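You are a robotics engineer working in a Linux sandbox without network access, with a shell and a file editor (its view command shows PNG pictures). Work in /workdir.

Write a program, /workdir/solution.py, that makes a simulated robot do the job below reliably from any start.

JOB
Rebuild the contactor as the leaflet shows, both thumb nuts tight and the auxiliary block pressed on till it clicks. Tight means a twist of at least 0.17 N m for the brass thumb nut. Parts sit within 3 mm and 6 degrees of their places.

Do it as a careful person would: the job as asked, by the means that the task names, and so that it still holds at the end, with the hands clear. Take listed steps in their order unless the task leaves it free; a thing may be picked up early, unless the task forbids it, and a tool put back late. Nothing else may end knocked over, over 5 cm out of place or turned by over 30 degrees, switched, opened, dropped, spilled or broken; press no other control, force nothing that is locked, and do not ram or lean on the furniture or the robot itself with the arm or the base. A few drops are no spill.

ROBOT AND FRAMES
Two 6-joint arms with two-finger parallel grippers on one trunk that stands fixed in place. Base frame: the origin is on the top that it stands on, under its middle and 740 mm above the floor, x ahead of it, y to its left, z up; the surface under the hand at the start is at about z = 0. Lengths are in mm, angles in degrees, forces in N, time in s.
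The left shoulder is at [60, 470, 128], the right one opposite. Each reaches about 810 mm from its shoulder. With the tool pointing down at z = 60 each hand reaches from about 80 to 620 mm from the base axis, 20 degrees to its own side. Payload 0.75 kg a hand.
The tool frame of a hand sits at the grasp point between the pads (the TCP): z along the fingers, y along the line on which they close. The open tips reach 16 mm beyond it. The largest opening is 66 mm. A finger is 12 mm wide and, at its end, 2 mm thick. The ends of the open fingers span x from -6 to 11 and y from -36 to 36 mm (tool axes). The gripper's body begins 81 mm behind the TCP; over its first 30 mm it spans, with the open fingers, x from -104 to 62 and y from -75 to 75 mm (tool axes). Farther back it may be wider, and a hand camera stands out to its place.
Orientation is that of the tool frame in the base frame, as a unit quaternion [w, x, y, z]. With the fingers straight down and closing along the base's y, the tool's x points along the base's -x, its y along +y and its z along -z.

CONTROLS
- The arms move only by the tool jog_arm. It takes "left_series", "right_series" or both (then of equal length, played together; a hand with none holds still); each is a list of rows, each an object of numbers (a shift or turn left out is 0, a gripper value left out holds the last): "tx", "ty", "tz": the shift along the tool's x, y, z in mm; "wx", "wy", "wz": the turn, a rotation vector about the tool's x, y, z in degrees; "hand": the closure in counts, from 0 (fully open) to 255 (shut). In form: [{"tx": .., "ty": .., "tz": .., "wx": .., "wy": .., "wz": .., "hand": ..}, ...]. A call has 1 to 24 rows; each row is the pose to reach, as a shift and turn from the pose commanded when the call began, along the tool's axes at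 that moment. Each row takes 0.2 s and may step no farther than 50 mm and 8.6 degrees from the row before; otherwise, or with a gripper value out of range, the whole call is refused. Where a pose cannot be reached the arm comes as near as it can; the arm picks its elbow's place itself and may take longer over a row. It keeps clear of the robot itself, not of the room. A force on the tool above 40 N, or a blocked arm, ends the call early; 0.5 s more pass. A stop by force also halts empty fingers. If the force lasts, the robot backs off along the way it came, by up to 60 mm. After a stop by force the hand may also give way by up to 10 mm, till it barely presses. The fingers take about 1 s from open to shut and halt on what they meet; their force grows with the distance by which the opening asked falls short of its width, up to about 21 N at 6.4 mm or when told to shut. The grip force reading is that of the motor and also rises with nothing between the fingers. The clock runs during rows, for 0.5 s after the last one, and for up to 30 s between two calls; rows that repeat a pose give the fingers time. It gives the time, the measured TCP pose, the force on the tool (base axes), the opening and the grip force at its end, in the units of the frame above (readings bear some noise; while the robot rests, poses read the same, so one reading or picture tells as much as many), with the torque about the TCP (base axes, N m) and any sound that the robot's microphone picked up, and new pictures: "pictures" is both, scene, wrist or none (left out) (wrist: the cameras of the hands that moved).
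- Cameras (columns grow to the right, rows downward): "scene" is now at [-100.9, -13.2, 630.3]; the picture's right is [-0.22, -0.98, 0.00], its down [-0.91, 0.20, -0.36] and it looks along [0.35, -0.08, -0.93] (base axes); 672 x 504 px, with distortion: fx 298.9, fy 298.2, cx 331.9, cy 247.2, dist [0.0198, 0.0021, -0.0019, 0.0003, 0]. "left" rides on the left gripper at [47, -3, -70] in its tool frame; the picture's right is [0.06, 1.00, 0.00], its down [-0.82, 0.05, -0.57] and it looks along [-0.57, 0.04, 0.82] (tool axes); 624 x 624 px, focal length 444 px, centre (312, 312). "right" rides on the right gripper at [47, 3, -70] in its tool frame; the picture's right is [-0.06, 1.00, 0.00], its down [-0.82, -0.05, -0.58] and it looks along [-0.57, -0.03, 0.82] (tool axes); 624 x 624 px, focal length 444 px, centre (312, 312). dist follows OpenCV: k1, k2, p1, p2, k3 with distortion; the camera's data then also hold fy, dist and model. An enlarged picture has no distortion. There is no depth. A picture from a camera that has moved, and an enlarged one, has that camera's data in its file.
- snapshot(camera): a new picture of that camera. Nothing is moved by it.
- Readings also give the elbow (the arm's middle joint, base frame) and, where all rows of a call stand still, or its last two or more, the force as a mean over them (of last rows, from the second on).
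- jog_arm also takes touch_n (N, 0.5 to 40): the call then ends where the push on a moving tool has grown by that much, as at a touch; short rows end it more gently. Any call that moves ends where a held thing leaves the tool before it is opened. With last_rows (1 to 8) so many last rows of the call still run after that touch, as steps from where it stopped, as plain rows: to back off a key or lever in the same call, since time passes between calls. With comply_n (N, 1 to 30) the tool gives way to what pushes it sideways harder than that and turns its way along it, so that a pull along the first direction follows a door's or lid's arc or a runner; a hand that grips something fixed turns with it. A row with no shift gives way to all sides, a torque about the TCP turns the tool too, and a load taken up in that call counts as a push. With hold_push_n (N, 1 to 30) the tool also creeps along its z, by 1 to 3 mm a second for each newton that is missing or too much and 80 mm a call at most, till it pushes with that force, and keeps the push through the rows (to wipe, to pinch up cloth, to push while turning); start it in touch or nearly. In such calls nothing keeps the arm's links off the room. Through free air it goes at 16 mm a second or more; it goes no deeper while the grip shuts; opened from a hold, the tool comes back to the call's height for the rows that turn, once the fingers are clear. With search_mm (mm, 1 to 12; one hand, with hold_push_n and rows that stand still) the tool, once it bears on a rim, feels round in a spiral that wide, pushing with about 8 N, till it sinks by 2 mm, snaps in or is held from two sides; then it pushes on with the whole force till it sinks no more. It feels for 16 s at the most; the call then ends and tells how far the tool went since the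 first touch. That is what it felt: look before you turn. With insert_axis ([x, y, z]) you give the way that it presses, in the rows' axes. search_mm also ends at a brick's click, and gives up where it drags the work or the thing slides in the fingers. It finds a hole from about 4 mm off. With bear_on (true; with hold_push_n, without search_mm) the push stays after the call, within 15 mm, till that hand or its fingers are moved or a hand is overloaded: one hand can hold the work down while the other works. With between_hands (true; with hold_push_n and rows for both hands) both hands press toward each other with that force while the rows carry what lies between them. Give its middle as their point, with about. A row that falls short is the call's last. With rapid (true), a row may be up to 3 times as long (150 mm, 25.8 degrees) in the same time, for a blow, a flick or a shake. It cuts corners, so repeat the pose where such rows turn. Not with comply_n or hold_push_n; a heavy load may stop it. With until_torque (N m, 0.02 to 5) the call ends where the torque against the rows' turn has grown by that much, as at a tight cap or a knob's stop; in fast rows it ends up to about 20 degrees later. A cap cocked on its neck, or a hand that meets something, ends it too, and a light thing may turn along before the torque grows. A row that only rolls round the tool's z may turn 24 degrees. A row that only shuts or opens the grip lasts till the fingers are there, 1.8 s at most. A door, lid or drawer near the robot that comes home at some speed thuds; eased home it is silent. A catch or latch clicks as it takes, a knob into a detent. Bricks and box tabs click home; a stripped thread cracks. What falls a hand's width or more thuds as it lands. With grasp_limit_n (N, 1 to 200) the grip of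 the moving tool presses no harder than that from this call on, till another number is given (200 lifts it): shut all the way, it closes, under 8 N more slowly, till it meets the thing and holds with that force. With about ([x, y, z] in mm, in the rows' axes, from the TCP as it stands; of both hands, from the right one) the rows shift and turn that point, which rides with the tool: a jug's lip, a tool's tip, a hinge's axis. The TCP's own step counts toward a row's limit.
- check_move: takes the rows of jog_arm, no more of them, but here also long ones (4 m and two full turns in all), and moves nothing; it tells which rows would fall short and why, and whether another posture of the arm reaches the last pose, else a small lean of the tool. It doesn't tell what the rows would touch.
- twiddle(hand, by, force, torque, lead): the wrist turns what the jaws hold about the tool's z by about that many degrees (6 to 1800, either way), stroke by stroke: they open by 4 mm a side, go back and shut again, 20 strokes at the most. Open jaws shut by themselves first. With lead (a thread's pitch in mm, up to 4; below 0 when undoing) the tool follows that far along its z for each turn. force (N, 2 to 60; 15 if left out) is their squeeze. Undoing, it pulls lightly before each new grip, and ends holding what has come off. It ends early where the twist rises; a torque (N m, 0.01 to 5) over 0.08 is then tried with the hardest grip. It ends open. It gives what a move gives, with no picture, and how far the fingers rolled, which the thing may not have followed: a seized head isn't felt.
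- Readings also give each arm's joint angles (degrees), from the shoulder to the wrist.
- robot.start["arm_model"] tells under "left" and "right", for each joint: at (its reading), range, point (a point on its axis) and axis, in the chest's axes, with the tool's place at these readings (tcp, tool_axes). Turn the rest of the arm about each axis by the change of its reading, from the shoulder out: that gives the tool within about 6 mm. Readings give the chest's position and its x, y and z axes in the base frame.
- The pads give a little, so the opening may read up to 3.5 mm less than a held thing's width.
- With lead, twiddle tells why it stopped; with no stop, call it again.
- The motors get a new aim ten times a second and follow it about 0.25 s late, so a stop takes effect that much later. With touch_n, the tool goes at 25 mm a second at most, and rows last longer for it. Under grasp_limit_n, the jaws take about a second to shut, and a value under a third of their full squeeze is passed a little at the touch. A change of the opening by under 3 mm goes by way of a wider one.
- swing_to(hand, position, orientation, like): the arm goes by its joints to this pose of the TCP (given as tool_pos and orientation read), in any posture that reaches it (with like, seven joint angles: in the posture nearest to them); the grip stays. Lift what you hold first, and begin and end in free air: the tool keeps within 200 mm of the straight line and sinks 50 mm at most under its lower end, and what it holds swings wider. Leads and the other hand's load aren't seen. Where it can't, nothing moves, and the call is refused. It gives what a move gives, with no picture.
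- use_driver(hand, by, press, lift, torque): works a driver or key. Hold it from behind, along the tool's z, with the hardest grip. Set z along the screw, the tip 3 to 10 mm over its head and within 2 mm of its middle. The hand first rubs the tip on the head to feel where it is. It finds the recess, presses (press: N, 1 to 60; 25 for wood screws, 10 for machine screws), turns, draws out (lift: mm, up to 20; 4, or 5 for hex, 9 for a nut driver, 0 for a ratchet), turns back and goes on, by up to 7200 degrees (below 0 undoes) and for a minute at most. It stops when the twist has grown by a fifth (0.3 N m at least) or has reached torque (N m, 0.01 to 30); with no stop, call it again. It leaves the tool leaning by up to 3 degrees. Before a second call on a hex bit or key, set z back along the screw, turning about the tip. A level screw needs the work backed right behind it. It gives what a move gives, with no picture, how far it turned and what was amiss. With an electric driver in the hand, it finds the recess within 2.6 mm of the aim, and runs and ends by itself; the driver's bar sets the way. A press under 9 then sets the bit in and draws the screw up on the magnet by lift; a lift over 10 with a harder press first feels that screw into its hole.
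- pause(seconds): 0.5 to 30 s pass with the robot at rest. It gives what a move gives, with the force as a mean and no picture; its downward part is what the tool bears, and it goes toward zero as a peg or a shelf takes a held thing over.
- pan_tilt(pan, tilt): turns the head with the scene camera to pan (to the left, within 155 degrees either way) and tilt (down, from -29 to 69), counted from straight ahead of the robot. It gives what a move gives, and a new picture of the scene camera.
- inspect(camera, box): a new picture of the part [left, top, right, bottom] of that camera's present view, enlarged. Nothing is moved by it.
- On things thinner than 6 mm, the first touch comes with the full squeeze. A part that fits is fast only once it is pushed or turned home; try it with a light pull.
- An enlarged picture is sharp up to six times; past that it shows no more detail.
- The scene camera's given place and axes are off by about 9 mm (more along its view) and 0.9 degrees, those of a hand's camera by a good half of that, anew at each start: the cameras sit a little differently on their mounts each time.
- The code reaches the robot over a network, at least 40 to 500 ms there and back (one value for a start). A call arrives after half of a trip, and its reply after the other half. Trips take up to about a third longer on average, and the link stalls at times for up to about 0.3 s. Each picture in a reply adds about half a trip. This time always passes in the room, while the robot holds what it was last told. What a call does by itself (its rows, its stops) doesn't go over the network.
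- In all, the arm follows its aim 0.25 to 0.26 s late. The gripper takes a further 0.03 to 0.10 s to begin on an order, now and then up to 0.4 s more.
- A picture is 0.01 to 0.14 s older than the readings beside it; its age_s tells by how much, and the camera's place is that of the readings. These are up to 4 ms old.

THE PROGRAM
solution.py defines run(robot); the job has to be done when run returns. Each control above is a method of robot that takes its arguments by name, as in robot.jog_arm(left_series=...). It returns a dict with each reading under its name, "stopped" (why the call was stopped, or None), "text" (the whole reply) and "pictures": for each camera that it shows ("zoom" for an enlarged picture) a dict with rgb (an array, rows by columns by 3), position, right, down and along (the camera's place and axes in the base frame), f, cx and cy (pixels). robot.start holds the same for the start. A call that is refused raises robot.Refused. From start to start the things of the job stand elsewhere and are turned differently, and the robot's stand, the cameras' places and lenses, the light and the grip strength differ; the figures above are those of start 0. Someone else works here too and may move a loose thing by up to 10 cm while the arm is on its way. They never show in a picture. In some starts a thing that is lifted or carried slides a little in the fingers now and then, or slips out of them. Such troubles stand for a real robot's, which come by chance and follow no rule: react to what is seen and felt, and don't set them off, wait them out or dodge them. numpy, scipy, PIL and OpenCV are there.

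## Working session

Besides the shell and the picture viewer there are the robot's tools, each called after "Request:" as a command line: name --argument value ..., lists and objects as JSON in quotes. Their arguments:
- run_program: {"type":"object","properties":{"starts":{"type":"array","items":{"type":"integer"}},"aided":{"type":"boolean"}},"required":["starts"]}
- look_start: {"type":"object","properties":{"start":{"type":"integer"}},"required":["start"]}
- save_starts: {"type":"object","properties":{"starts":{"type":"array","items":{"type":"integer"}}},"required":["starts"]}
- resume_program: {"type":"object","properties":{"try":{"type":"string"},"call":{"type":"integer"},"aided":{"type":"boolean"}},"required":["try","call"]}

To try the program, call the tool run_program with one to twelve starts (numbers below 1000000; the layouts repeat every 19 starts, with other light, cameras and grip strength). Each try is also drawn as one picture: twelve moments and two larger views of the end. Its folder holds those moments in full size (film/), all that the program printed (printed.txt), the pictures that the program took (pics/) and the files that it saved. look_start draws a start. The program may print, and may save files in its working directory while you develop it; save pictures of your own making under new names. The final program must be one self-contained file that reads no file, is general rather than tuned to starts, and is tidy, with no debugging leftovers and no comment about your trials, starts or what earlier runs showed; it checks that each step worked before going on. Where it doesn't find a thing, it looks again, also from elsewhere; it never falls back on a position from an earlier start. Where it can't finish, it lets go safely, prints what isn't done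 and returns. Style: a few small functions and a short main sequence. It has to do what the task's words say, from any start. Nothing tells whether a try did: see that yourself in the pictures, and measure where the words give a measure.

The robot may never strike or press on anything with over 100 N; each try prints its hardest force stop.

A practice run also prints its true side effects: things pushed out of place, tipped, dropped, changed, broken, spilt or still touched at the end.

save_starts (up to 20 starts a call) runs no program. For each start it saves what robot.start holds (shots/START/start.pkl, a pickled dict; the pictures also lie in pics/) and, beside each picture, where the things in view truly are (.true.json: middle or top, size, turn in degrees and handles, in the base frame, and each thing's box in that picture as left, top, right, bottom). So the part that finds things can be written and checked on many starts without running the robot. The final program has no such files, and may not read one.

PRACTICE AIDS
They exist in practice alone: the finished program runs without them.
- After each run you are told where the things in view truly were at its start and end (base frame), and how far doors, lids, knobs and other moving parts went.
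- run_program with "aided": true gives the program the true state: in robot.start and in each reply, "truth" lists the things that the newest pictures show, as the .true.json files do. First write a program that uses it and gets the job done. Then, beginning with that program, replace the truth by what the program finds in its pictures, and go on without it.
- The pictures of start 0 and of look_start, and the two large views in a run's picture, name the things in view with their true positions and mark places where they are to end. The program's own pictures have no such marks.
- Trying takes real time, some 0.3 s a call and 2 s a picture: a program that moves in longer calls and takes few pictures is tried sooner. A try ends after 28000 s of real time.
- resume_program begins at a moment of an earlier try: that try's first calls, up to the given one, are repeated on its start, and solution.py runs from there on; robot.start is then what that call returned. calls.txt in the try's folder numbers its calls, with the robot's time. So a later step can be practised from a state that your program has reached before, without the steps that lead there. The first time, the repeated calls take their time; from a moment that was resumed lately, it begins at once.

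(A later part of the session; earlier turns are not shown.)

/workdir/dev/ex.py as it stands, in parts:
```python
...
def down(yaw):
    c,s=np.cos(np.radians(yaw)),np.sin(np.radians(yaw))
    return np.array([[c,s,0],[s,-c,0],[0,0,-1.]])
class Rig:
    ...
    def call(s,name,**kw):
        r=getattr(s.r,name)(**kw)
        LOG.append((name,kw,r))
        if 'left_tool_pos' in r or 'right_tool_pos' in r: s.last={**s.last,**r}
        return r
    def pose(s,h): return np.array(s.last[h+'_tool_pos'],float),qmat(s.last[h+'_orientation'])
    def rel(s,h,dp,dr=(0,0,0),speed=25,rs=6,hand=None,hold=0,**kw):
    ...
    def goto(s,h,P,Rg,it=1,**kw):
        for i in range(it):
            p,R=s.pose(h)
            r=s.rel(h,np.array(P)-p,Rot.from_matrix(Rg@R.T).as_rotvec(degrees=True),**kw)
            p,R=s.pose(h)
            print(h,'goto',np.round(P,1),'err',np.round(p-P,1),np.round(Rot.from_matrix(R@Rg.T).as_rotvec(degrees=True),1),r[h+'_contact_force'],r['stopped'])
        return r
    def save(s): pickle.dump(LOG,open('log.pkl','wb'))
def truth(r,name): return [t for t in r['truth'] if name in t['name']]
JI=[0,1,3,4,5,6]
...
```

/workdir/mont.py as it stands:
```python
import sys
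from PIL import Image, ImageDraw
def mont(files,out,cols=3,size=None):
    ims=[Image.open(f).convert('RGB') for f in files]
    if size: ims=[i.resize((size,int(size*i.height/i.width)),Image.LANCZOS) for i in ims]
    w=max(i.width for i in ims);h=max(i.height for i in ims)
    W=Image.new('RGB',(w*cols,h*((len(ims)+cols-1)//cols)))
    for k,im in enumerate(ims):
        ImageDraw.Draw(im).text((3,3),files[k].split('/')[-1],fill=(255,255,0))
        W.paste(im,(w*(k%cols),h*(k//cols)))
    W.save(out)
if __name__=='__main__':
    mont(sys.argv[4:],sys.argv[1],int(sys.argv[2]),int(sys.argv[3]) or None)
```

```bash
cd /workdir; python3 -c "import matplotlib; print(matplotlib.__version__)"; python3 - <<'EOF'
import pickle,numpy as np
np.set_printoptions(suppress=True,linewidth=250,precision=2)
for s in (3,1,9):
    o=pickle.load(open(f'runs/004_start{s}/id.pkl','rb'))
    print('start',s)
    for j in range(6):
        idx=[i for i,x in enumerate(o) if x[0]==j]
        q2=np.array([o[i][3][j] for i in idx]); q1=np.array([o[i][2][j] for i in idx]); c=np.cumsum([o[i][1] for i in idx])
        e=c-q2; e-=(e[15]+e[24])/2
        print(j,'dq ',' '.join('%3d'%round(x*100) for x in np.diff(q2)[6:]), '| b=%.2f'%e[24])
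        if s==3:
          print('  late',' '.join('%3d'%round(x*100) for x in (q2-q1)[7:]))
          print('  tau ',' '.join('%3d'%round(o[i][4][j]*100) for i in idx[7:]))
EOF
```

```text
start 3
0 dq    1   1  -3 -15 -25 -13 -34 -33  -3   2   1   0  17  24  10  26  18  28   0  -1   2 -27 -31 -12 -29 | b=0.28
  late   1   0  -1  -3  -1  -1  -2  -2  -2   2   1  -7  11   2   3   1   4   6   0  -1  -1  -3  -1  -1  -2
  tau  -30  41  30   5  11  24  11  -2  36 -28 -26  -9 -25 -49 -21  -2 -23  -6 -29 -25  44  27  32  53  10
1 dq    5   4   1   2  -2  -7 -11 -13   0  -9 -10   5  -7   3  -2  38   3  -1   9   5  -3  -5  -1   1  -9 | b=0.80
  late   2  -1   1   5  -1  -9  -1  -7 -10  -2 -11  -2  -2   0   1   2   1  -1   2   0   4  -3   0  -3  -3
  tau    1 -18  45  40  52  78  17  45  86  45   1  -9 -11  24 -48  24 -14 -72   8  43  12  -4  40  16  75
2 dq   -8 -20  -7 -14 -47 -14  -7 -25  14  -6   0  35   3   7   2  11  25  39   2  -7  -8 -12  -2 -35  -1 | b=0.32
  late  -7 -13  15 -10   5 -10 -13 -12  10  -4   3   7   3   6   7  14   1   7  -5  -2  -4  -8 -11  -3   5
  tau   -3 114  49  67  -9  80  55  93 -45   7 -114 -131 -37 -73 -82 -107 -115 -65  61 -34  11  51 104  42  72
3 dq    0 -33   0   0 -49   0 -40   0 -54  11  41   0   0  43  -2  41  -7  58 -12 -40   0   0 -38  -2 -40 | b=-0.03
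  late   0   0   0   0   0   0   0   0 -16   0   7   0   0   0  -2   0  -7  16 -12   0   0   0   0   0   0
  tau    0   2 -15  -7  18 -30  -8   0   3  -3 -10  18  18  15 -15  -7  -3  -7  -1   2  10   3  19   6   0
4 dq   16   4   4 -80   1   6  -4 -64   2   0  10  -3  19  22  15  19  38  33   5  -2 -93  -4  23 -76   5 | b=0.14
  late   2   5   3  -3   2   6   3  -1   1   0  -2  -3  -4   7  -3   0   3 -18   3  -5  -5  -4   3 -11  -3
  tau  -11  -2  20  -9  -5  72  61 -14  44  11  -5 -26 -29 -11 -25 -33  14  60  38  25 -44 -46  74  -9 -26
5 dq    9  -2   0 -35   0 -20 -41   0 -27   0   0   0  10   0   0  45  31  15   0  -3   3  -1   3 -24   6 | b=0.40
  late   0   0   0   1   0   1  -1   0   0   0   0   0   0   0   0   1   0  -1   1  -2   1   0   2 -11   1
  tau   -5  -1  -1   4   3   4   3   3   2   6   5   0  -7  -3   0  -8  -8  -6  -4  -3  -5   4   1   3   4
start 1
0 dq    2   0  -1 -15 -19 -29 -16 -23 -33  -1   0   3  20  27  18  22  12  19   2   0  -1  -2 -20 -22 -32 | b=0.31
1 dq    2  -3   8  -9  11  -6  -7  -6  -9  -5 -18   1   9   0  -3  10  25   7  -1   0   2   2  -7  -2  -8 | b=0.78
2 dq  -12   7 -17   6 -24 -51   2 -52   5   3  -5  14  28  -5  11   9  38  36   1  -5 -14 -14 -18 -27 -35 | b=0.26
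3 dq    8   0 -32   0 -32   0 -24 -41   8   8  -8   0   0  65   0  40   0  57 -25 -16  -8   0 -41 -32   0 | b=0.09
4 dq    2 -42   1 -67   0   0 -51 -15  13   7 -14  54   0  14  -2  51   8  40   3 -72  37 -55   2  -6 -32 | b=0.11
5 dq    1   1 -15   1 -26   0 -38 -26   0  -1   4   0  31   0  36   1   2  32   1  -3   0 -24   0   1 -16 | b=0.38
start 9
0 dq    1  -1 -23  -1 -42 -11   2 -15 -24  -1   3   3  23  -1  30  20  31  13  -3   4  -5 -33 -14 -19 -12 | b=0.29
1 dq    9   1   6  -4   0  -4  -4  -2 -33 -12  -2  -8   5   4   6   8  20  40 -10   5   1  -3  -1 -12  -9 | b=0.60
2 dq    4   0 -13 -45   8   0 -56 -15   6  -5  12  -6   3  15  10  34  24  -2   4   0   6 -30   5  -8 -44 | b=0.47
3 dq    0  -7   0 -62   0 -15 -48   0  -7   0   0  25   0  25  19   0  64   0   3  -8   0 -59   0 -12   0 | b=0.23
4 dq    1   3   5 -38  -7  -5 -66   3 -28   0  -2  28  32   1  22  44  -1  48  -9 -13 -55  -3   0 -63   0 | b=0.03
5 dq   -1  21   0 -59   0 -17   0 -32 -19   0   1  -4  33   0   0  26  28  32  10  -4 -17 -16 -10   1 -68 | b=0.32Traceback (most recent call last):
  File "<string>", line 1, in <module>
    import matplotlib; print(matplotlib.__version__)
    ^^^^^^^^^^^^^^^^^
ModuleNotFoundError: No module named 'matplotlib'
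```

```bash
cd /workdir; python3 - <<'EOF'
import sys; sys.path.insert(0,'dev')
from ex import *
np.set_printoptions(suppress=True,linewidth=250,precision=2)
L=pickle.load(open('runs/004_start3/log.pkl','rb'))[4:]
for j in (1,3,4):
  print('joint',j)
  for i in range(j*32+4,j*32+28):
    a=L[2*i][2];b=L[2*i+1][2]
    print(a['left_tool_pos'],b['left_tool_pos'],b['left_orientation'],np.array(a['left_joint angles'])[JI],np.array(b['left_joint angles'])[JI])
EOF
```

```text
joint 1
[154.6, 57.8, 165.0] [154.7, 57.7, 165.0] [-0.005, 0.611, 0.792, 0.002] [76.9 13.5 84.3  0.3 82.8  1.6] [76.9 13.6 84.3  0.3 82.8  1.6]
[155.0, 56.7, 164.1] [155.1, 56.7, 163.9] [-0.005, 0.611, 0.792, 0.001] [76.9 13.7 84.3  0.3 82.6  1.6] [76.9 13.7 84.3  0.3 82.6  1.6]
[155.5, 56.0, 163.5] [155.1, 56.6, 162.9] [-0.005, 0.611, 0.792, 0.002] [76.9 13.7 84.3  0.3 82.4  1.6] [76.9 13.8 84.3  0.3 82.5  1.6]
[155.2, 57.4, 162.7] [155.2, 57.3, 162.7] [-0.007, 0.611, 0.792, 0.003] [76.9 13.9 84.3  0.3 82.7  1.6] [76.9 13.9 84.3  0.3 82.7  1.6]
[155.4, 56.5, 162.7] [155.5, 56.6, 162.6] [-0.006, 0.61, 0.792, 0.002] [76.9 13.9 84.3  0.3 82.6  1.5] [76.9 13.9 84.3  0.3 82.6  1.5]
[155.5, 56.6, 162.6] [155.3, 57.1, 162.5] [-0.007, 0.61, 0.792, 0.003] [76.9 13.9 84.3  0.3 82.6  1.5] [76.9 13.9 84.3  0.3 82.8  1.5]
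[155.4, 57.0, 162.6] [155.8, 56.8, 162.7] [-0.007, 0.61, 0.792, 0.002] [76.8 13.9 84.3  0.3 82.7  1.5] [76.8 13.9 84.3  0.3 82.6  1.5]
[155.8, 56.9, 162.7] [155.8, 56.9, 162.9] [-0.007, 0.61, 0.792, 0.002] [76.8 13.9 84.3  0.3 82.6  1.5] [76.8 13.9 84.3  0.3 82.6  1.5]
[155.4, 57.2, 163.2] [155.5, 57.1, 163.5] [-0.007, 0.61, 0.792, 0.002] [76.8 13.8 84.2  0.3 82.8  1.5] [76.8 13.8 84.2  0.3 82.8  1.5]
[155.8, 55.9, 164.2] [155.8, 55.9, 164.4] [-0.004, 0.61, 0.792, -0.001] [76.8 13.7 84.2  0.3 82.4  1.5] [76.8 13.7 84.2  0.3 82.4  1.5]
[155.9, 56.8, 164.6] [155.9, 56.8, 164.9] [-0.004, 0.61, 0.792, 0.0] [76.8 13.7 84.2  0.3 82.6  1.5] [76.8 13.6 84.2  0.3 82.6  1.5]
[155.6, 57.6, 165.2] [155.6, 57.5, 165.7] [-0.006, 0.61, 0.792, 0.001] [76.8 13.6 84.2  0.3 82.9  1.5] [76.8 13.6 84.2  0.3 82.9  1.5]
[155.7, 57.0, 165.7] [155.7, 57.1, 165.9] [-0.004, 0.61, 0.792, 0.0] [76.8 13.6 84.1  0.3 82.8  1.5] [76.8 13.5 84.2  0.3 82.8  1.5]
[155.9, 56.5, 166.0] [155.9, 56.5, 166.0] [-0.002, 0.61, 0.792, -0.002] [76.8 13.5 84.2  0.3 82.5  1.5] [76.8 13.5 84.2  0.3 82.5  1.5]
[155.9, 56.7, 166.1] [155.9, 56.8, 166.1] [-0.003, 0.61, 0.792, -0.001] [76.8 13.5 84.2  0.3 82.5  1.5] [76.8 13.4 84.2  0.3 82.5  1.5]
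[155.9, 56.5, 166.1] [155.9, 56.6, 166.1] [-0.002, 0.61, 0.792, -0.002] [76.8 13.4 84.2  0.3 82.4  1.5] [76.8 13.4 84.2  0.3 82.4  1.5]
[155.8, 57.0, 166.1] [155.8, 57.0, 166.0] [-0.003, 0.61, 0.792, -0.001] [76.8 13.4 84.2  0.3 82.6  1.5] [76.8 13.4 84.2  0.3 82.6  1.5]
[155.9, 56.6, 166.0] [155.9, 56.6, 165.8] [-0.002, 0.61, 0.792, -0.002] [76.8 13.5 84.2  0.3 82.5  1.5] [76.8 13.5 84.2  0.3 82.5  1.5]
[155.7, 57.5, 164.1] [155.7, 57.4, 164.1] [-0.007, 0.61, 0.792, 0.002] [76.8 13.7 84.2  0.3 82.8  1.5] [76.8 13.7 84.2  0.3 82.8  1.5]
[156.1, 56.8, 164.1] [156.1, 56.8, 163.9] [-0.006, 0.61, 0.792, 0.001] [76.8 13.8 84.2  0.3 82.7  1.5] [76.8 13.8 84.2  0.3 82.7  1.5]
[156.0, 55.9, 163.9] [156.0, 56.0, 163.5] [-0.004, 0.61, 0.792, 0.0] [76.8 13.8 84.2  0.3 82.4  1.5] [76.8 13.8 84.2  0.3 82.4  1.5]
[156.1, 56.6, 163.2] [156.1, 56.5, 163.1] [-0.006, 0.61, 0.792, 0.001] [76.8 13.8 84.2  0.3 82.6  1.5] [76.8 13.8 84.2  0.3 82.6  1.5]
[155.8, 57.3, 163.3] [155.8, 57.3, 163.3] [-0.008, 0.61, 0.792, 0.003] [76.8 13.8 84.2  0.3 82.8  1.5] [76.8 13.9 84.2  0.3 82.9  1.5]
[156.9, 57.5, 163.4] [156.7, 57.3, 163.4] [-0.006, 0.61, 0.792, 0.004] [76.8 13.9 84.2  0.  82.8  1.5] [76.8 13.9 84.2  0.  82.8  1.6]
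joint 3
[152.9, 56.7, 167.7] [153.0, 56.6, 167.9] [-0.005, 0.609, 0.793, -0.007] [76.9 13.1 84.4  1.  82.4  1.6] [76.9 13.1 84.4  1.  82.5  1.6]
[153.0, 56.7, 168.0] [153.0, 56.5, 168.2] [-0.005, 0.609, 0.793, -0.007] [76.9 13.1 84.4  1.  82.5  1.6] [76.9 13.1 84.3  1.  82.5  1.6]
[151.5, 56.1, 168.2] [151.5, 56.1, 168.3] [-0.007, 0.609, 0.793, -0.01] [76.9 13.1 84.3  1.4 82.5  1.6] [76.9 13.1 84.3  1.4 82.5  1.6]
[151.5, 56.1, 168.3] [151.5, 56.1, 168.4] [-0.007, 0.609, 0.793, -0.01] [76.9 13.1 84.3  1.4 82.6  1.6] [76.9 13.1 84.3  1.4 82.6  1.6]
[152.8, 56.5, 168.7] [152.8, 56.5, 168.7] [-0.005, 0.609, 0.793, -0.008] [76.8 13.1 84.3  1.  82.5  1.6] [76.9 13.1 84.3  1.  82.5  1.6]
[152.8, 56.5, 168.7] [152.8, 56.5, 168.7] [-0.005, 0.609, 0.793, -0.008] [76.9 13.1 84.3  1.  82.5  1.6] [76.9 13.1 84.3  1.  82.5  1.6]
[152.7, 56.5, 168.8] [152.8, 56.5, 168.8] [-0.005, 0.609, 0.793, -0.008] [76.9 13.1 84.3  1.  82.5  1.6] [76.9 13.1 84.3  1.  82.5  1.6]
[154.5, 56.9, 168.5] [154.5, 56.9, 168.5] [-0.002, 0.61, 0.792, -0.005] [76.9 13.1 84.3  0.6 82.5  1.6] [76.9 13.  84.3  0.6 82.5  1.6]
[154.5, 56.8, 168.6] [154.5, 56.7, 168.7] [-0.002, 0.61, 0.792, -0.005] [76.9 13.  84.3  0.6 82.5  1.6] [76.9 13.1 84.3  0.6 82.5  1.6]
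[155.8, 56.8, 168.6] [155.9, 56.8, 168.6] [0.001, 0.61, 0.792, -0.003] [76.9 13.  84.3  0.2 82.4  1.6] [76.9 13.  84.3  0.2 82.4  1.6]
[155.9, 56.7, 168.6] [155.9, 56.6, 168.7] [0.001, 0.61, 0.792, -0.003] [76.9 13.1 84.3  0.2 82.4  1.6] [76.9 13.1 84.3  0.2 82.4  1.6]
[156.9, 58.4, 169.1] [157.1, 58.2, 169.3] [0.001, 0.611, 0.792, 0.003] [76.9 13.1 84.2 -0.2 82.8  1.6] [76.9 13.1 84.2 -0.3 82.9  1.6]
[157.3, 57.7, 169.2] [157.3, 57.6, 169.1] [0.002, 0.611, 0.792, 0.001] [76.9 13.1 84.2 -0.3 82.7  1.6] [76.9 13.1 84.2 -0.3 82.7  1.6]
[155.9, 57.0, 169.1] [155.8, 56.8, 169.1] [0.0, 0.61, 0.792, -0.002] [76.9 13.1 84.2  0.1 82.6  1.6] [76.9 13.1 84.2  0.2 82.6  1.6]
[155.8, 56.8, 169.0] [155.8, 56.9, 169.0] [0.0, 0.61, 0.792, -0.002] [76.9 13.1 84.2  0.2 82.6  1.6] [76.9 13.1 84.2  0.2 82.6  1.6]
[155.8, 56.9, 169.0] [155.7, 56.9, 169.0] [0.0, 0.61, 0.792, -0.002] [76.9 13.1 84.2  0.2 82.6  1.6] [76.9 13.1 84.2  0.2 82.6  1.6]
[154.6, 56.2, 169.1] [154.6, 56.4, 169.0] [-0.001, 0.61, 0.792, -0.006] [76.9 13.1 84.2  0.6 82.5  1.6] [76.9 13.1 84.2  0.6 82.5  1.6]
[154.6, 56.4, 169.0] [154.5, 56.5, 168.9] [-0.002, 0.61, 0.792, -0.005] [76.9 13.1 84.2  0.6 82.5  1.6] [76.9 13.  84.3  0.6 82.5  1.6]
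[153.0, 56.3, 168.8] [152.9, 56.3, 168.8] [-0.004, 0.609, 0.793, -0.008] [76.9 13.  84.3  1.  82.4  1.6] [76.9 13.  84.3  1.  82.4  1.6]
[152.9, 56.3, 168.8] [152.9, 56.3, 168.8] [-0.003, 0.609, 0.793, -0.008] [76.9 13.  84.3  1.  82.4  1.6] [76.9 13.  84.3  1.  82.4  1.6]
[151.8, 55.7, 169.0] [151.7, 55.7, 169.0] [-0.006, 0.609, 0.793, -0.012] [76.9 13.  84.3  1.4 82.4  1.6] [76.9 13.  84.3  1.5 82.4  1.6]
[151.8, 55.6, 169.0] [151.4, 56.9, 168.8] [-0.008, 0.609, 0.793, -0.009] [76.9 13.  84.3  1.5 82.3  1.6] [76.9 13.  84.3  1.5 82.7  1.6]
[152.6, 57.1, 169.1] [152.7, 57.0, 169.2] [-0.005, 0.609, 0.793, -0.007] [76.9 13.  84.3  1.  82.7  1.6] [76.9 13.  84.3  1.  82.7  1.6]
[152.7, 56.9, 169.2] [152.8, 56.9, 169.2] [-0.005, 0.609, 0.793, -0.007] [76.9 13.  84.3  1.  82.7  1.6] [76.9 13.  84.3  1.  82.7  1.6]
joint 4
[155.6, 59.7, 169.4] [155.6, 59.7, 169.4] [-0.005, 0.61, 0.792, 0.001] [76.8 13.  84.2  0.2 83.3  1.6] [76.8 13.  84.2  0.2 83.3  1.6]
[155.4, 59.8, 169.2] [155.4, 60.0, 169.1] [-0.005, 0.61, 0.792, 0.002] [76.8 13.  84.2  0.2 83.4  1.6] [76.8 13.  84.3  0.2 83.4  1.6]
[155.4, 60.1, 169.0] [155.0, 60.6, 169.0] [-0.007, 0.61, 0.792, 0.003] [76.8 13.  84.3  0.2 83.4  1.6] [76.8 13.  84.3  0.2 83.5  1.6]
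[154.9, 61.4, 169.1] [155.0, 61.4, 169.2] [-0.007, 0.61, 0.792, 0.005] [76.8 13.  84.3  0.2 83.7  1.6] [76.8 13.  84.3  0.2 83.7  1.6]
[154.9, 61.5, 169.2] [154.9, 61.4, 169.3] [-0.008, 0.61, 0.792, 0.004] [76.8 13.  84.3  0.2 83.7  1.6] [76.8 13.  84.3  0.2 83.7  1.6]
[154.9, 61.5, 169.4] [154.9, 61.3, 169.5] [-0.008, 0.61, 0.792, 0.004] [76.8 13.  84.3  0.2 83.8  1.6] [76.8 13.  84.3  0.2 83.8  1.6]
[155.5, 58.7, 169.2] [155.5, 58.8, 169.1] [-0.003, 0.61, 0.792, 0.0] [76.8 13.  84.3  0.2 83.   1.6] [76.8 13.  84.3  0.2 83.   1.6]
[155.5, 58.9, 169.1] [155.5, 58.9, 169.2] [-0.003, 0.61, 0.792, 0.0] [76.8 13.  84.3  0.2 83.1  1.6] [76.8 13.  84.3  0.2 83.1  1.6]
[155.5, 58.9, 169.2] [155.5, 58.6, 169.4] [-0.003, 0.61, 0.792, 0.0] [76.8 13.  84.2  0.2 83.1  1.6] [76.8 13.  84.2  0.2 83.1  1.6]
[155.6, 58.4, 169.5] [155.6, 58.2, 169.6] [-0.002, 0.61, 0.792, 0.0] [76.8 13.  84.2  0.2 83.1  1.6] [76.8 13.  84.1  0.2 83.1  1.6]
[156.0, 56.3, 169.8] [156.1, 56.4, 169.8] [0.002, 0.61, 0.792, -0.004] [76.8 13.  84.1  0.2 82.4  1.6] [76.8 13.  84.1  0.2 82.4  1.6]
[156.0, 56.3, 169.8] [156.1, 56.2, 169.8] [0.002, 0.61, 0.792, -0.004] [76.8 13.  84.1  0.2 82.4  1.6] [76.8 13.1 84.1  0.2 82.4  1.6]
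[156.1, 56.2, 169.8] [156.1, 56.2, 169.8] [0.002, 0.61, 0.792, -0.004] [76.8 13.1 84.1  0.2 82.4  1.6] [76.8 13.1 84.1  0.2 82.4  1.6]
[156.1, 56.6, 169.5] [156.1, 56.6, 169.4] [0.001, 0.61, 0.792, -0.003] [76.8 13.1 84.1  0.2 82.6  1.6] [76.8 13.1 84.1  0.2 82.6  1.6]
[156.1, 56.7, 169.4] [156.1, 56.8, 169.3] [0.001, 0.61, 0.792, -0.003] [76.8 13.1 84.1  0.2 82.6  1.6] [76.8 13.1 84.1  0.2 82.6  1.6]
[156.2, 57.3, 169.6] [156.1, 57.5, 169.5] [0.0, 0.61, 0.792, -0.002] [76.8 13.1 84.1  0.2 82.7  1.6] [76.8 13.1 84.2  0.2 82.7  1.6]
[155.9, 58.0, 169.4] [155.9, 58.1, 169.2] [-0.002, 0.61, 0.792, -0.001] [76.8 13.  84.2  0.2 82.9  1.6] [76.8 13.  84.2  0.2 82.9  1.6]
[155.7, 58.5, 169.2] [155.7, 58.6, 169.1] [-0.003, 0.61, 0.792, 0.0] [76.8 13.  84.2  0.2 83.   1.6] [76.8 13.  84.3  0.2 83.   1.6]
[155.6, 59.7, 168.9] [155.6, 59.7, 168.9] [-0.005, 0.61, 0.792, 0.001] [76.8 13.  84.3  0.2 83.2  1.6] [76.8 13.  84.3  0.2 83.3  1.6]
[155.2, 60.8, 169.1] [155.2, 60.7, 169.2] [-0.007, 0.61, 0.792, 0.003] [76.8 13.  84.3  0.2 83.6  1.6] [76.8 13.  84.2  0.2 83.6  1.6]
[154.9, 62.0, 169.2] [155.0, 61.9, 169.3] [-0.009, 0.61, 0.792, 0.005] [76.8 13.  84.2  0.2 84.1  1.6] [76.8 13.  84.2  0.2 84.1  1.6]
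[155.0, 61.8, 169.4] [155.0, 61.7, 169.5] [-0.009, 0.61, 0.792, 0.005] [76.8 13.  84.2  0.2 84.1  1.6] [76.8 13.1 84.1  0.2 84.1  1.6]
[155.0, 61.6, 169.6] [155.2, 61.1, 169.6] [-0.009, 0.61, 0.792, 0.004] [76.8 13.1 84.1  0.2 84.1  1.6] [76.8 13.1 84.1  0.2 83.9  1.6]
[155.5, 58.7, 169.5] [155.5, 58.9, 169.3] [-0.003, 0.61, 0.792, 0.0] [76.8 13.1 84.2  0.2 83.1  1.5] [76.8 13.1 84.2  0.2 83.1  1.5]
```

```bash
cd /workdir; cat >> dev/ex.py <<'EOF'
def look(g,h,target,az,el,dist,off=12):
    a,e=np.radians(az),np.radians(el)
    cam=np.array(target)+dist*np.array([np.cos(e)*np.cos(a),np.cos(e)*np.sin(a),np.sin(e)])
    tilt=(90-el)+off-35
    R=down(az)@Rot.from_euler('y',-tilt,degrees=True).as_matrix()
    P=cam-R@np.array([47,0,-70.])
    for i in range(2):
        p,R0=g.pose(h)
        dr=Rot.from_matrix(R@R0.T).as_rotvec(degrees=True)
        if np.linalg.norm(dr)>130: g.rel(h,(P-p)/2,dr/2); p,R0=g.pose(h); dr=Rot.from_matrix(R@R0.T).as_rotvec(degrees=True)
        r=g.rel(h,P-p,dr,rs=7,hold=2)
        if np.linalg.norm(g.pose(h)[0]-P)<8: break
    print(h,target,az,el,P.round(),(g.pose(h)[0]-P).round(),r['stopped'])
    g.call('pause',seconds=.5)
    return g.call('snapshot',camera=h)
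EOF
cat > solution.py <<'EOF'
import sys; sys.path.insert(0,'/workdir/dev')
from ex import *
np.set_printoptions(suppress=True,linewidth=200,precision=2)
def run(robot):
    g=Rig(robot)
    def c(n,i=0): return np.array(truth(robot.start,n)[i]['centre'])
    def proj(P):
        p=robot.start['pictures']['scene']; d=P-p['position']; z=d@p['along']
        return np.array([p['cx']+p['f']*(d@p['right'])/z,p['cy']+p['f']*(d@p['down'])/z])
    try:
        for box in ([255,0,375,90],[365,20,485,110],[255,70,375,160]):
            g.call('inspect',camera='scene',box=box)
        h='left'
        g.goto(h,[200,300,250],down(90))
        B=c('base'); B[2]=50
        for az,el,d in ((105,85,230),(105,60,230),(150,50,230),(195,55,220),(195,75,200),(60,55,230),(20,65,220),(90,35,250)):
            look(g,h,B,az,el,d)
        g.goto(h,[150,230,200],down(90))
        for n,views in (('core',((90,70),(45,45),(0,35),(0,75))),('coil',((90,80),(45,40),(130,40))),('arma',((90,70),(135,45),(180,30),(180,75))),('bridge',((0,75),(60,45)))):
            for az,el in views: look(g,h,c(n,1 if n=='bridge' else 0),az,el,165)
        g.goto(h,[200,330,220],down(90))
        h='right'
        g.goto(h,[200,-250,220],down(-90))
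        for n,views in (('deck',((-90,75),(-45,45),(0,35))),('hood',((-90,75),(-135,45),(-180,35))),('nut',((-180,75),(-180,35))),('aux',((-180,35),(-135,50),(-90,30),(-90,75)))):
            for az,el in views: look(g,h,c(n),az,el,165)
    finally:
        g.save()
EOF
```

```text
(no output)
```

Request:
run_program --starts '[3]' --aided true

```text
start 3: the program ran to its end; ended at 171 s after 111 calls; force stops 0; side effects: none; picture: runs/005_start3/film.png
truly, at the start (base frame, mm): contactor base middle [158.0, 60.0, 57.0], turned -75.0 degrees; iron core middle [40.0, 226.0, 28.0], turned -84.0 degrees; yellow coil middle [112.0, 219.0, 21.0], turned -98.0 degrees; red armature middle [188.0, 231.0, 31.0], turned -94.0 degrees; brown contact deck middle [70.0, -180.0, 16.0], turned -90.0 degrees; grey arc hood middle [160.0, -185.0, 25.0], turned -97.0 degrees; copper contact bridge middle [41.0, 322.0, 15.0], turned -85.0 degrees; copper contact bridge middle [113.0, 322.0, 15.0], turned -102.0 degrees; copper contact bridge middle [185.0, 321.0, 15.0], turned -81.0 degrees; brass thumb nut middle [63.0, -282.0, 18.0], turned -93.0 degrees; brass thumb nut middle [125.0, -285.0, 18.0], turned -93.0 degrees; white auxiliary block middle [205.0, -281.0, 27.0], turned -85.0 degrees; magnet board middle [113.0, 274.0, 5.0], turned -90.0 degrees; housing board middle [136.0, -216.0, 9.0], turned -93.0 degrees; contactor leaflet middle [461.0, 98.0, 133.0], turned -95.0 degrees
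truly, at the end (base frame, mm): contactor base middle [158.0, 60.0, 57.0], turned -75.0 degrees; iron core middle [40.0, 226.0, 28.0], turned -84.0 degrees; yellow coil middle [112.0, 219.0, 21.0], turned -98.0 degrees; red armature middle [188.0, 231.0, 31.0], turned -94.0 degrees; brown contact deck middle [70.0, -180.0, 16.0], turned -90.0 degrees; grey arc hood middle [160.0, -185.0, 25.0], turned -97.0 degrees; copper contact bridge middle [41.0, 322.0, 15.0], turned -85.0 degrees; copper contact bridge middle [113.0, 322.0, 15.0], turned -102.0 degrees; copper contact bridge middle [185.0, 321.0, 15.0], turned -81.0 degrees; brass thumb nut middle [63.0, -282.0, 18.0], turned -93.0 degrees; brass thumb nut middle [125.0, -285.0, 18.0], turned -93.0 degrees; white auxiliary block middle [205.0, -281.0, 27.0], turned -85.0 degrees; housing board middle [136.0, -216.0, 9.0], turned -93.0 degrees; magnet board middle [113.0, 274.0, 5.0], turned -90.0 degrees; contactor leaflet middle [461.0, 98.0, 133.0], turned -95.0 degrees
 [ 95.  43. 172.] [-3.  0. -1.] None
left [158.  60.  50.] 195 75 [144.  56. 167.] [ 2. -3. -4.] None
left [158.  60.  50.] 60 55 [194. 122. 180.] [ 1.  1. -1.] None
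left [158.  60.  50.] 20 65 [199.  75. 181.] [1. 4. 3.] None
left [158.  60.  50.] 90 35 [158. 188. 159.] [ 1. -2.  0.] None
left goto [150 230 200] err [-0.6  2.6 -1.1] [-0.1  0.1  0.6] [0.0, 2.8, -2.6] None
left [ 40. 226.  28.] 90 70 [ 40. 239. 111.] [ 2. -4.  6.] None
left [ 40. 226.  28.] 45 45 [ 73. 259.  97.] [-1. -0. -2.] None
left [ 40. 226.  28.] 0 35 [ 98. 226.  88.] [-2.  2. -1.] None
left [ 40. 226.  28.] 0 75 [ 46. 226. 112.] [ 4.  3. -3.] None
left [112. 219.  21.] 90 80 [112. 218. 105.] [-4.  0.  2.] None
left [112. 219.  21.] 45 40 [149. 256.  86.] [ 1. -5.  3.] None
left [112. 219.  21.] 130 40 [ 78. 259.  86.] [ 3.  4. -5.] None
left [188. 231.  31.] 90 70 [188. 244. 114.] [-5.  0.  0.] None
left [188. 231.  31.] 135 45 [155. 264. 100.] [ 3. -3.  1.] None
left [188. 231.  31.] 180 30 [125. 231.  86.] [ 2.  2. -1.] None
left [188. 231.  31.] 180 75 [182. 231. 115.] [-6. -0. -1.] None
left [113. 322.  15.] 0 75 [119. 322.  99.] [1. 0. 2.] None
left [113. 322.  15.] 60 45 [136. 363.  84.] [-11. -24.   9.] None
left goto [200 330 220] err [-4.5  2.3 -4.3] [ 0.2  0.6 -0.8] [-1.5, 1.4, -2.6] None
right goto [ 200 -250  220] err [-0.8 -4.9 -5.5] [-1.2 -0.6 -0.6] [-0.2, -1.9, -1.3] None
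right [  70. -180.   16.] -90 75 [  70. -186.  100.] [3. 2. 5.] None
right [  70. -180.   16.] -45 45 [ 103. -213.   85.] [-4.  2. -2.] None
right [  70. -180.   16.] 0 35 [ 128. -180.   76.] [-3. -2.  2.] None
right [ 160. -185.   25.] -90 75 [ 160. -191.  109.] [ 3. -2. -2.] None
right [ 160. -185.   25.] -135 45 [ 127. -218.   94.] [ 1.  4. -0.] None
right [ 160. -185.   25.] -180 35 [ 102. -185.   85.] [ 1. -4. -0.] None
right [  63. -282.   18.] -180 75 [  57. -282.  102.] [-1.  4.  0.] None
right [  63. -282.   18.] -180 35 [   5. -282.   78.] [ 5. -2.  1.] None
right [ 205. -281.   27.] -180 35 [ 147. -281.   87.] [-6.  3. -0.] None
right [ 205. -281.   27.] -135 50 [ 176. -310.  100.] [-28.  19. -13.] stopped in row 3 (right hand): the arm was blocked (upper arm on something outside); the commanded pose is now the measured one
right [ 205. -281.   27.] -90 30 [ 205. -344.   82.] [-65.  51.  -9.] stopped in row 3 (right hand): the arm was blocked (upper arm on something outside); the commanded pose is now the measured one
right [ 205. -281.   27.] -90 75 [ 205. -287.  111.] [-2.  0.  1.] None
```

```bash
cd /workdir; grep -i -E "stop|block" runs/005_start3/printed.txt | cut -c1-150; F=($(ls runs/005_start3/pics/*.png | grep -v 000_)); echo ${#F[@]}; python3 mont.py /tmp/a.png 3 0 ${F[@]:0:3} ${F[@]:3:6}; python3 mont.py /tmp/b.png 3 0 ${F[@]:9:9}; python3 mont.py /tmp/c.png 3 0 ${F[@]:18:9};  python3 mont.py /tmp/d.png 3 0 ${F[@]:27:9}
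```

```text
right [ 205. -281.   27.] -135 50 [ 176. -310.  100.] [-28.  19. -13.] stopped in row 3 (right hand): the arm was blocked (upper arm on something outs
right [ 205. -281.   27.] -90 30 [ 205. -344.   82.] [-65.  51.  -9.] stopped in row 3 (right hand): the arm was blocked (upper arm on something outsi
36
```

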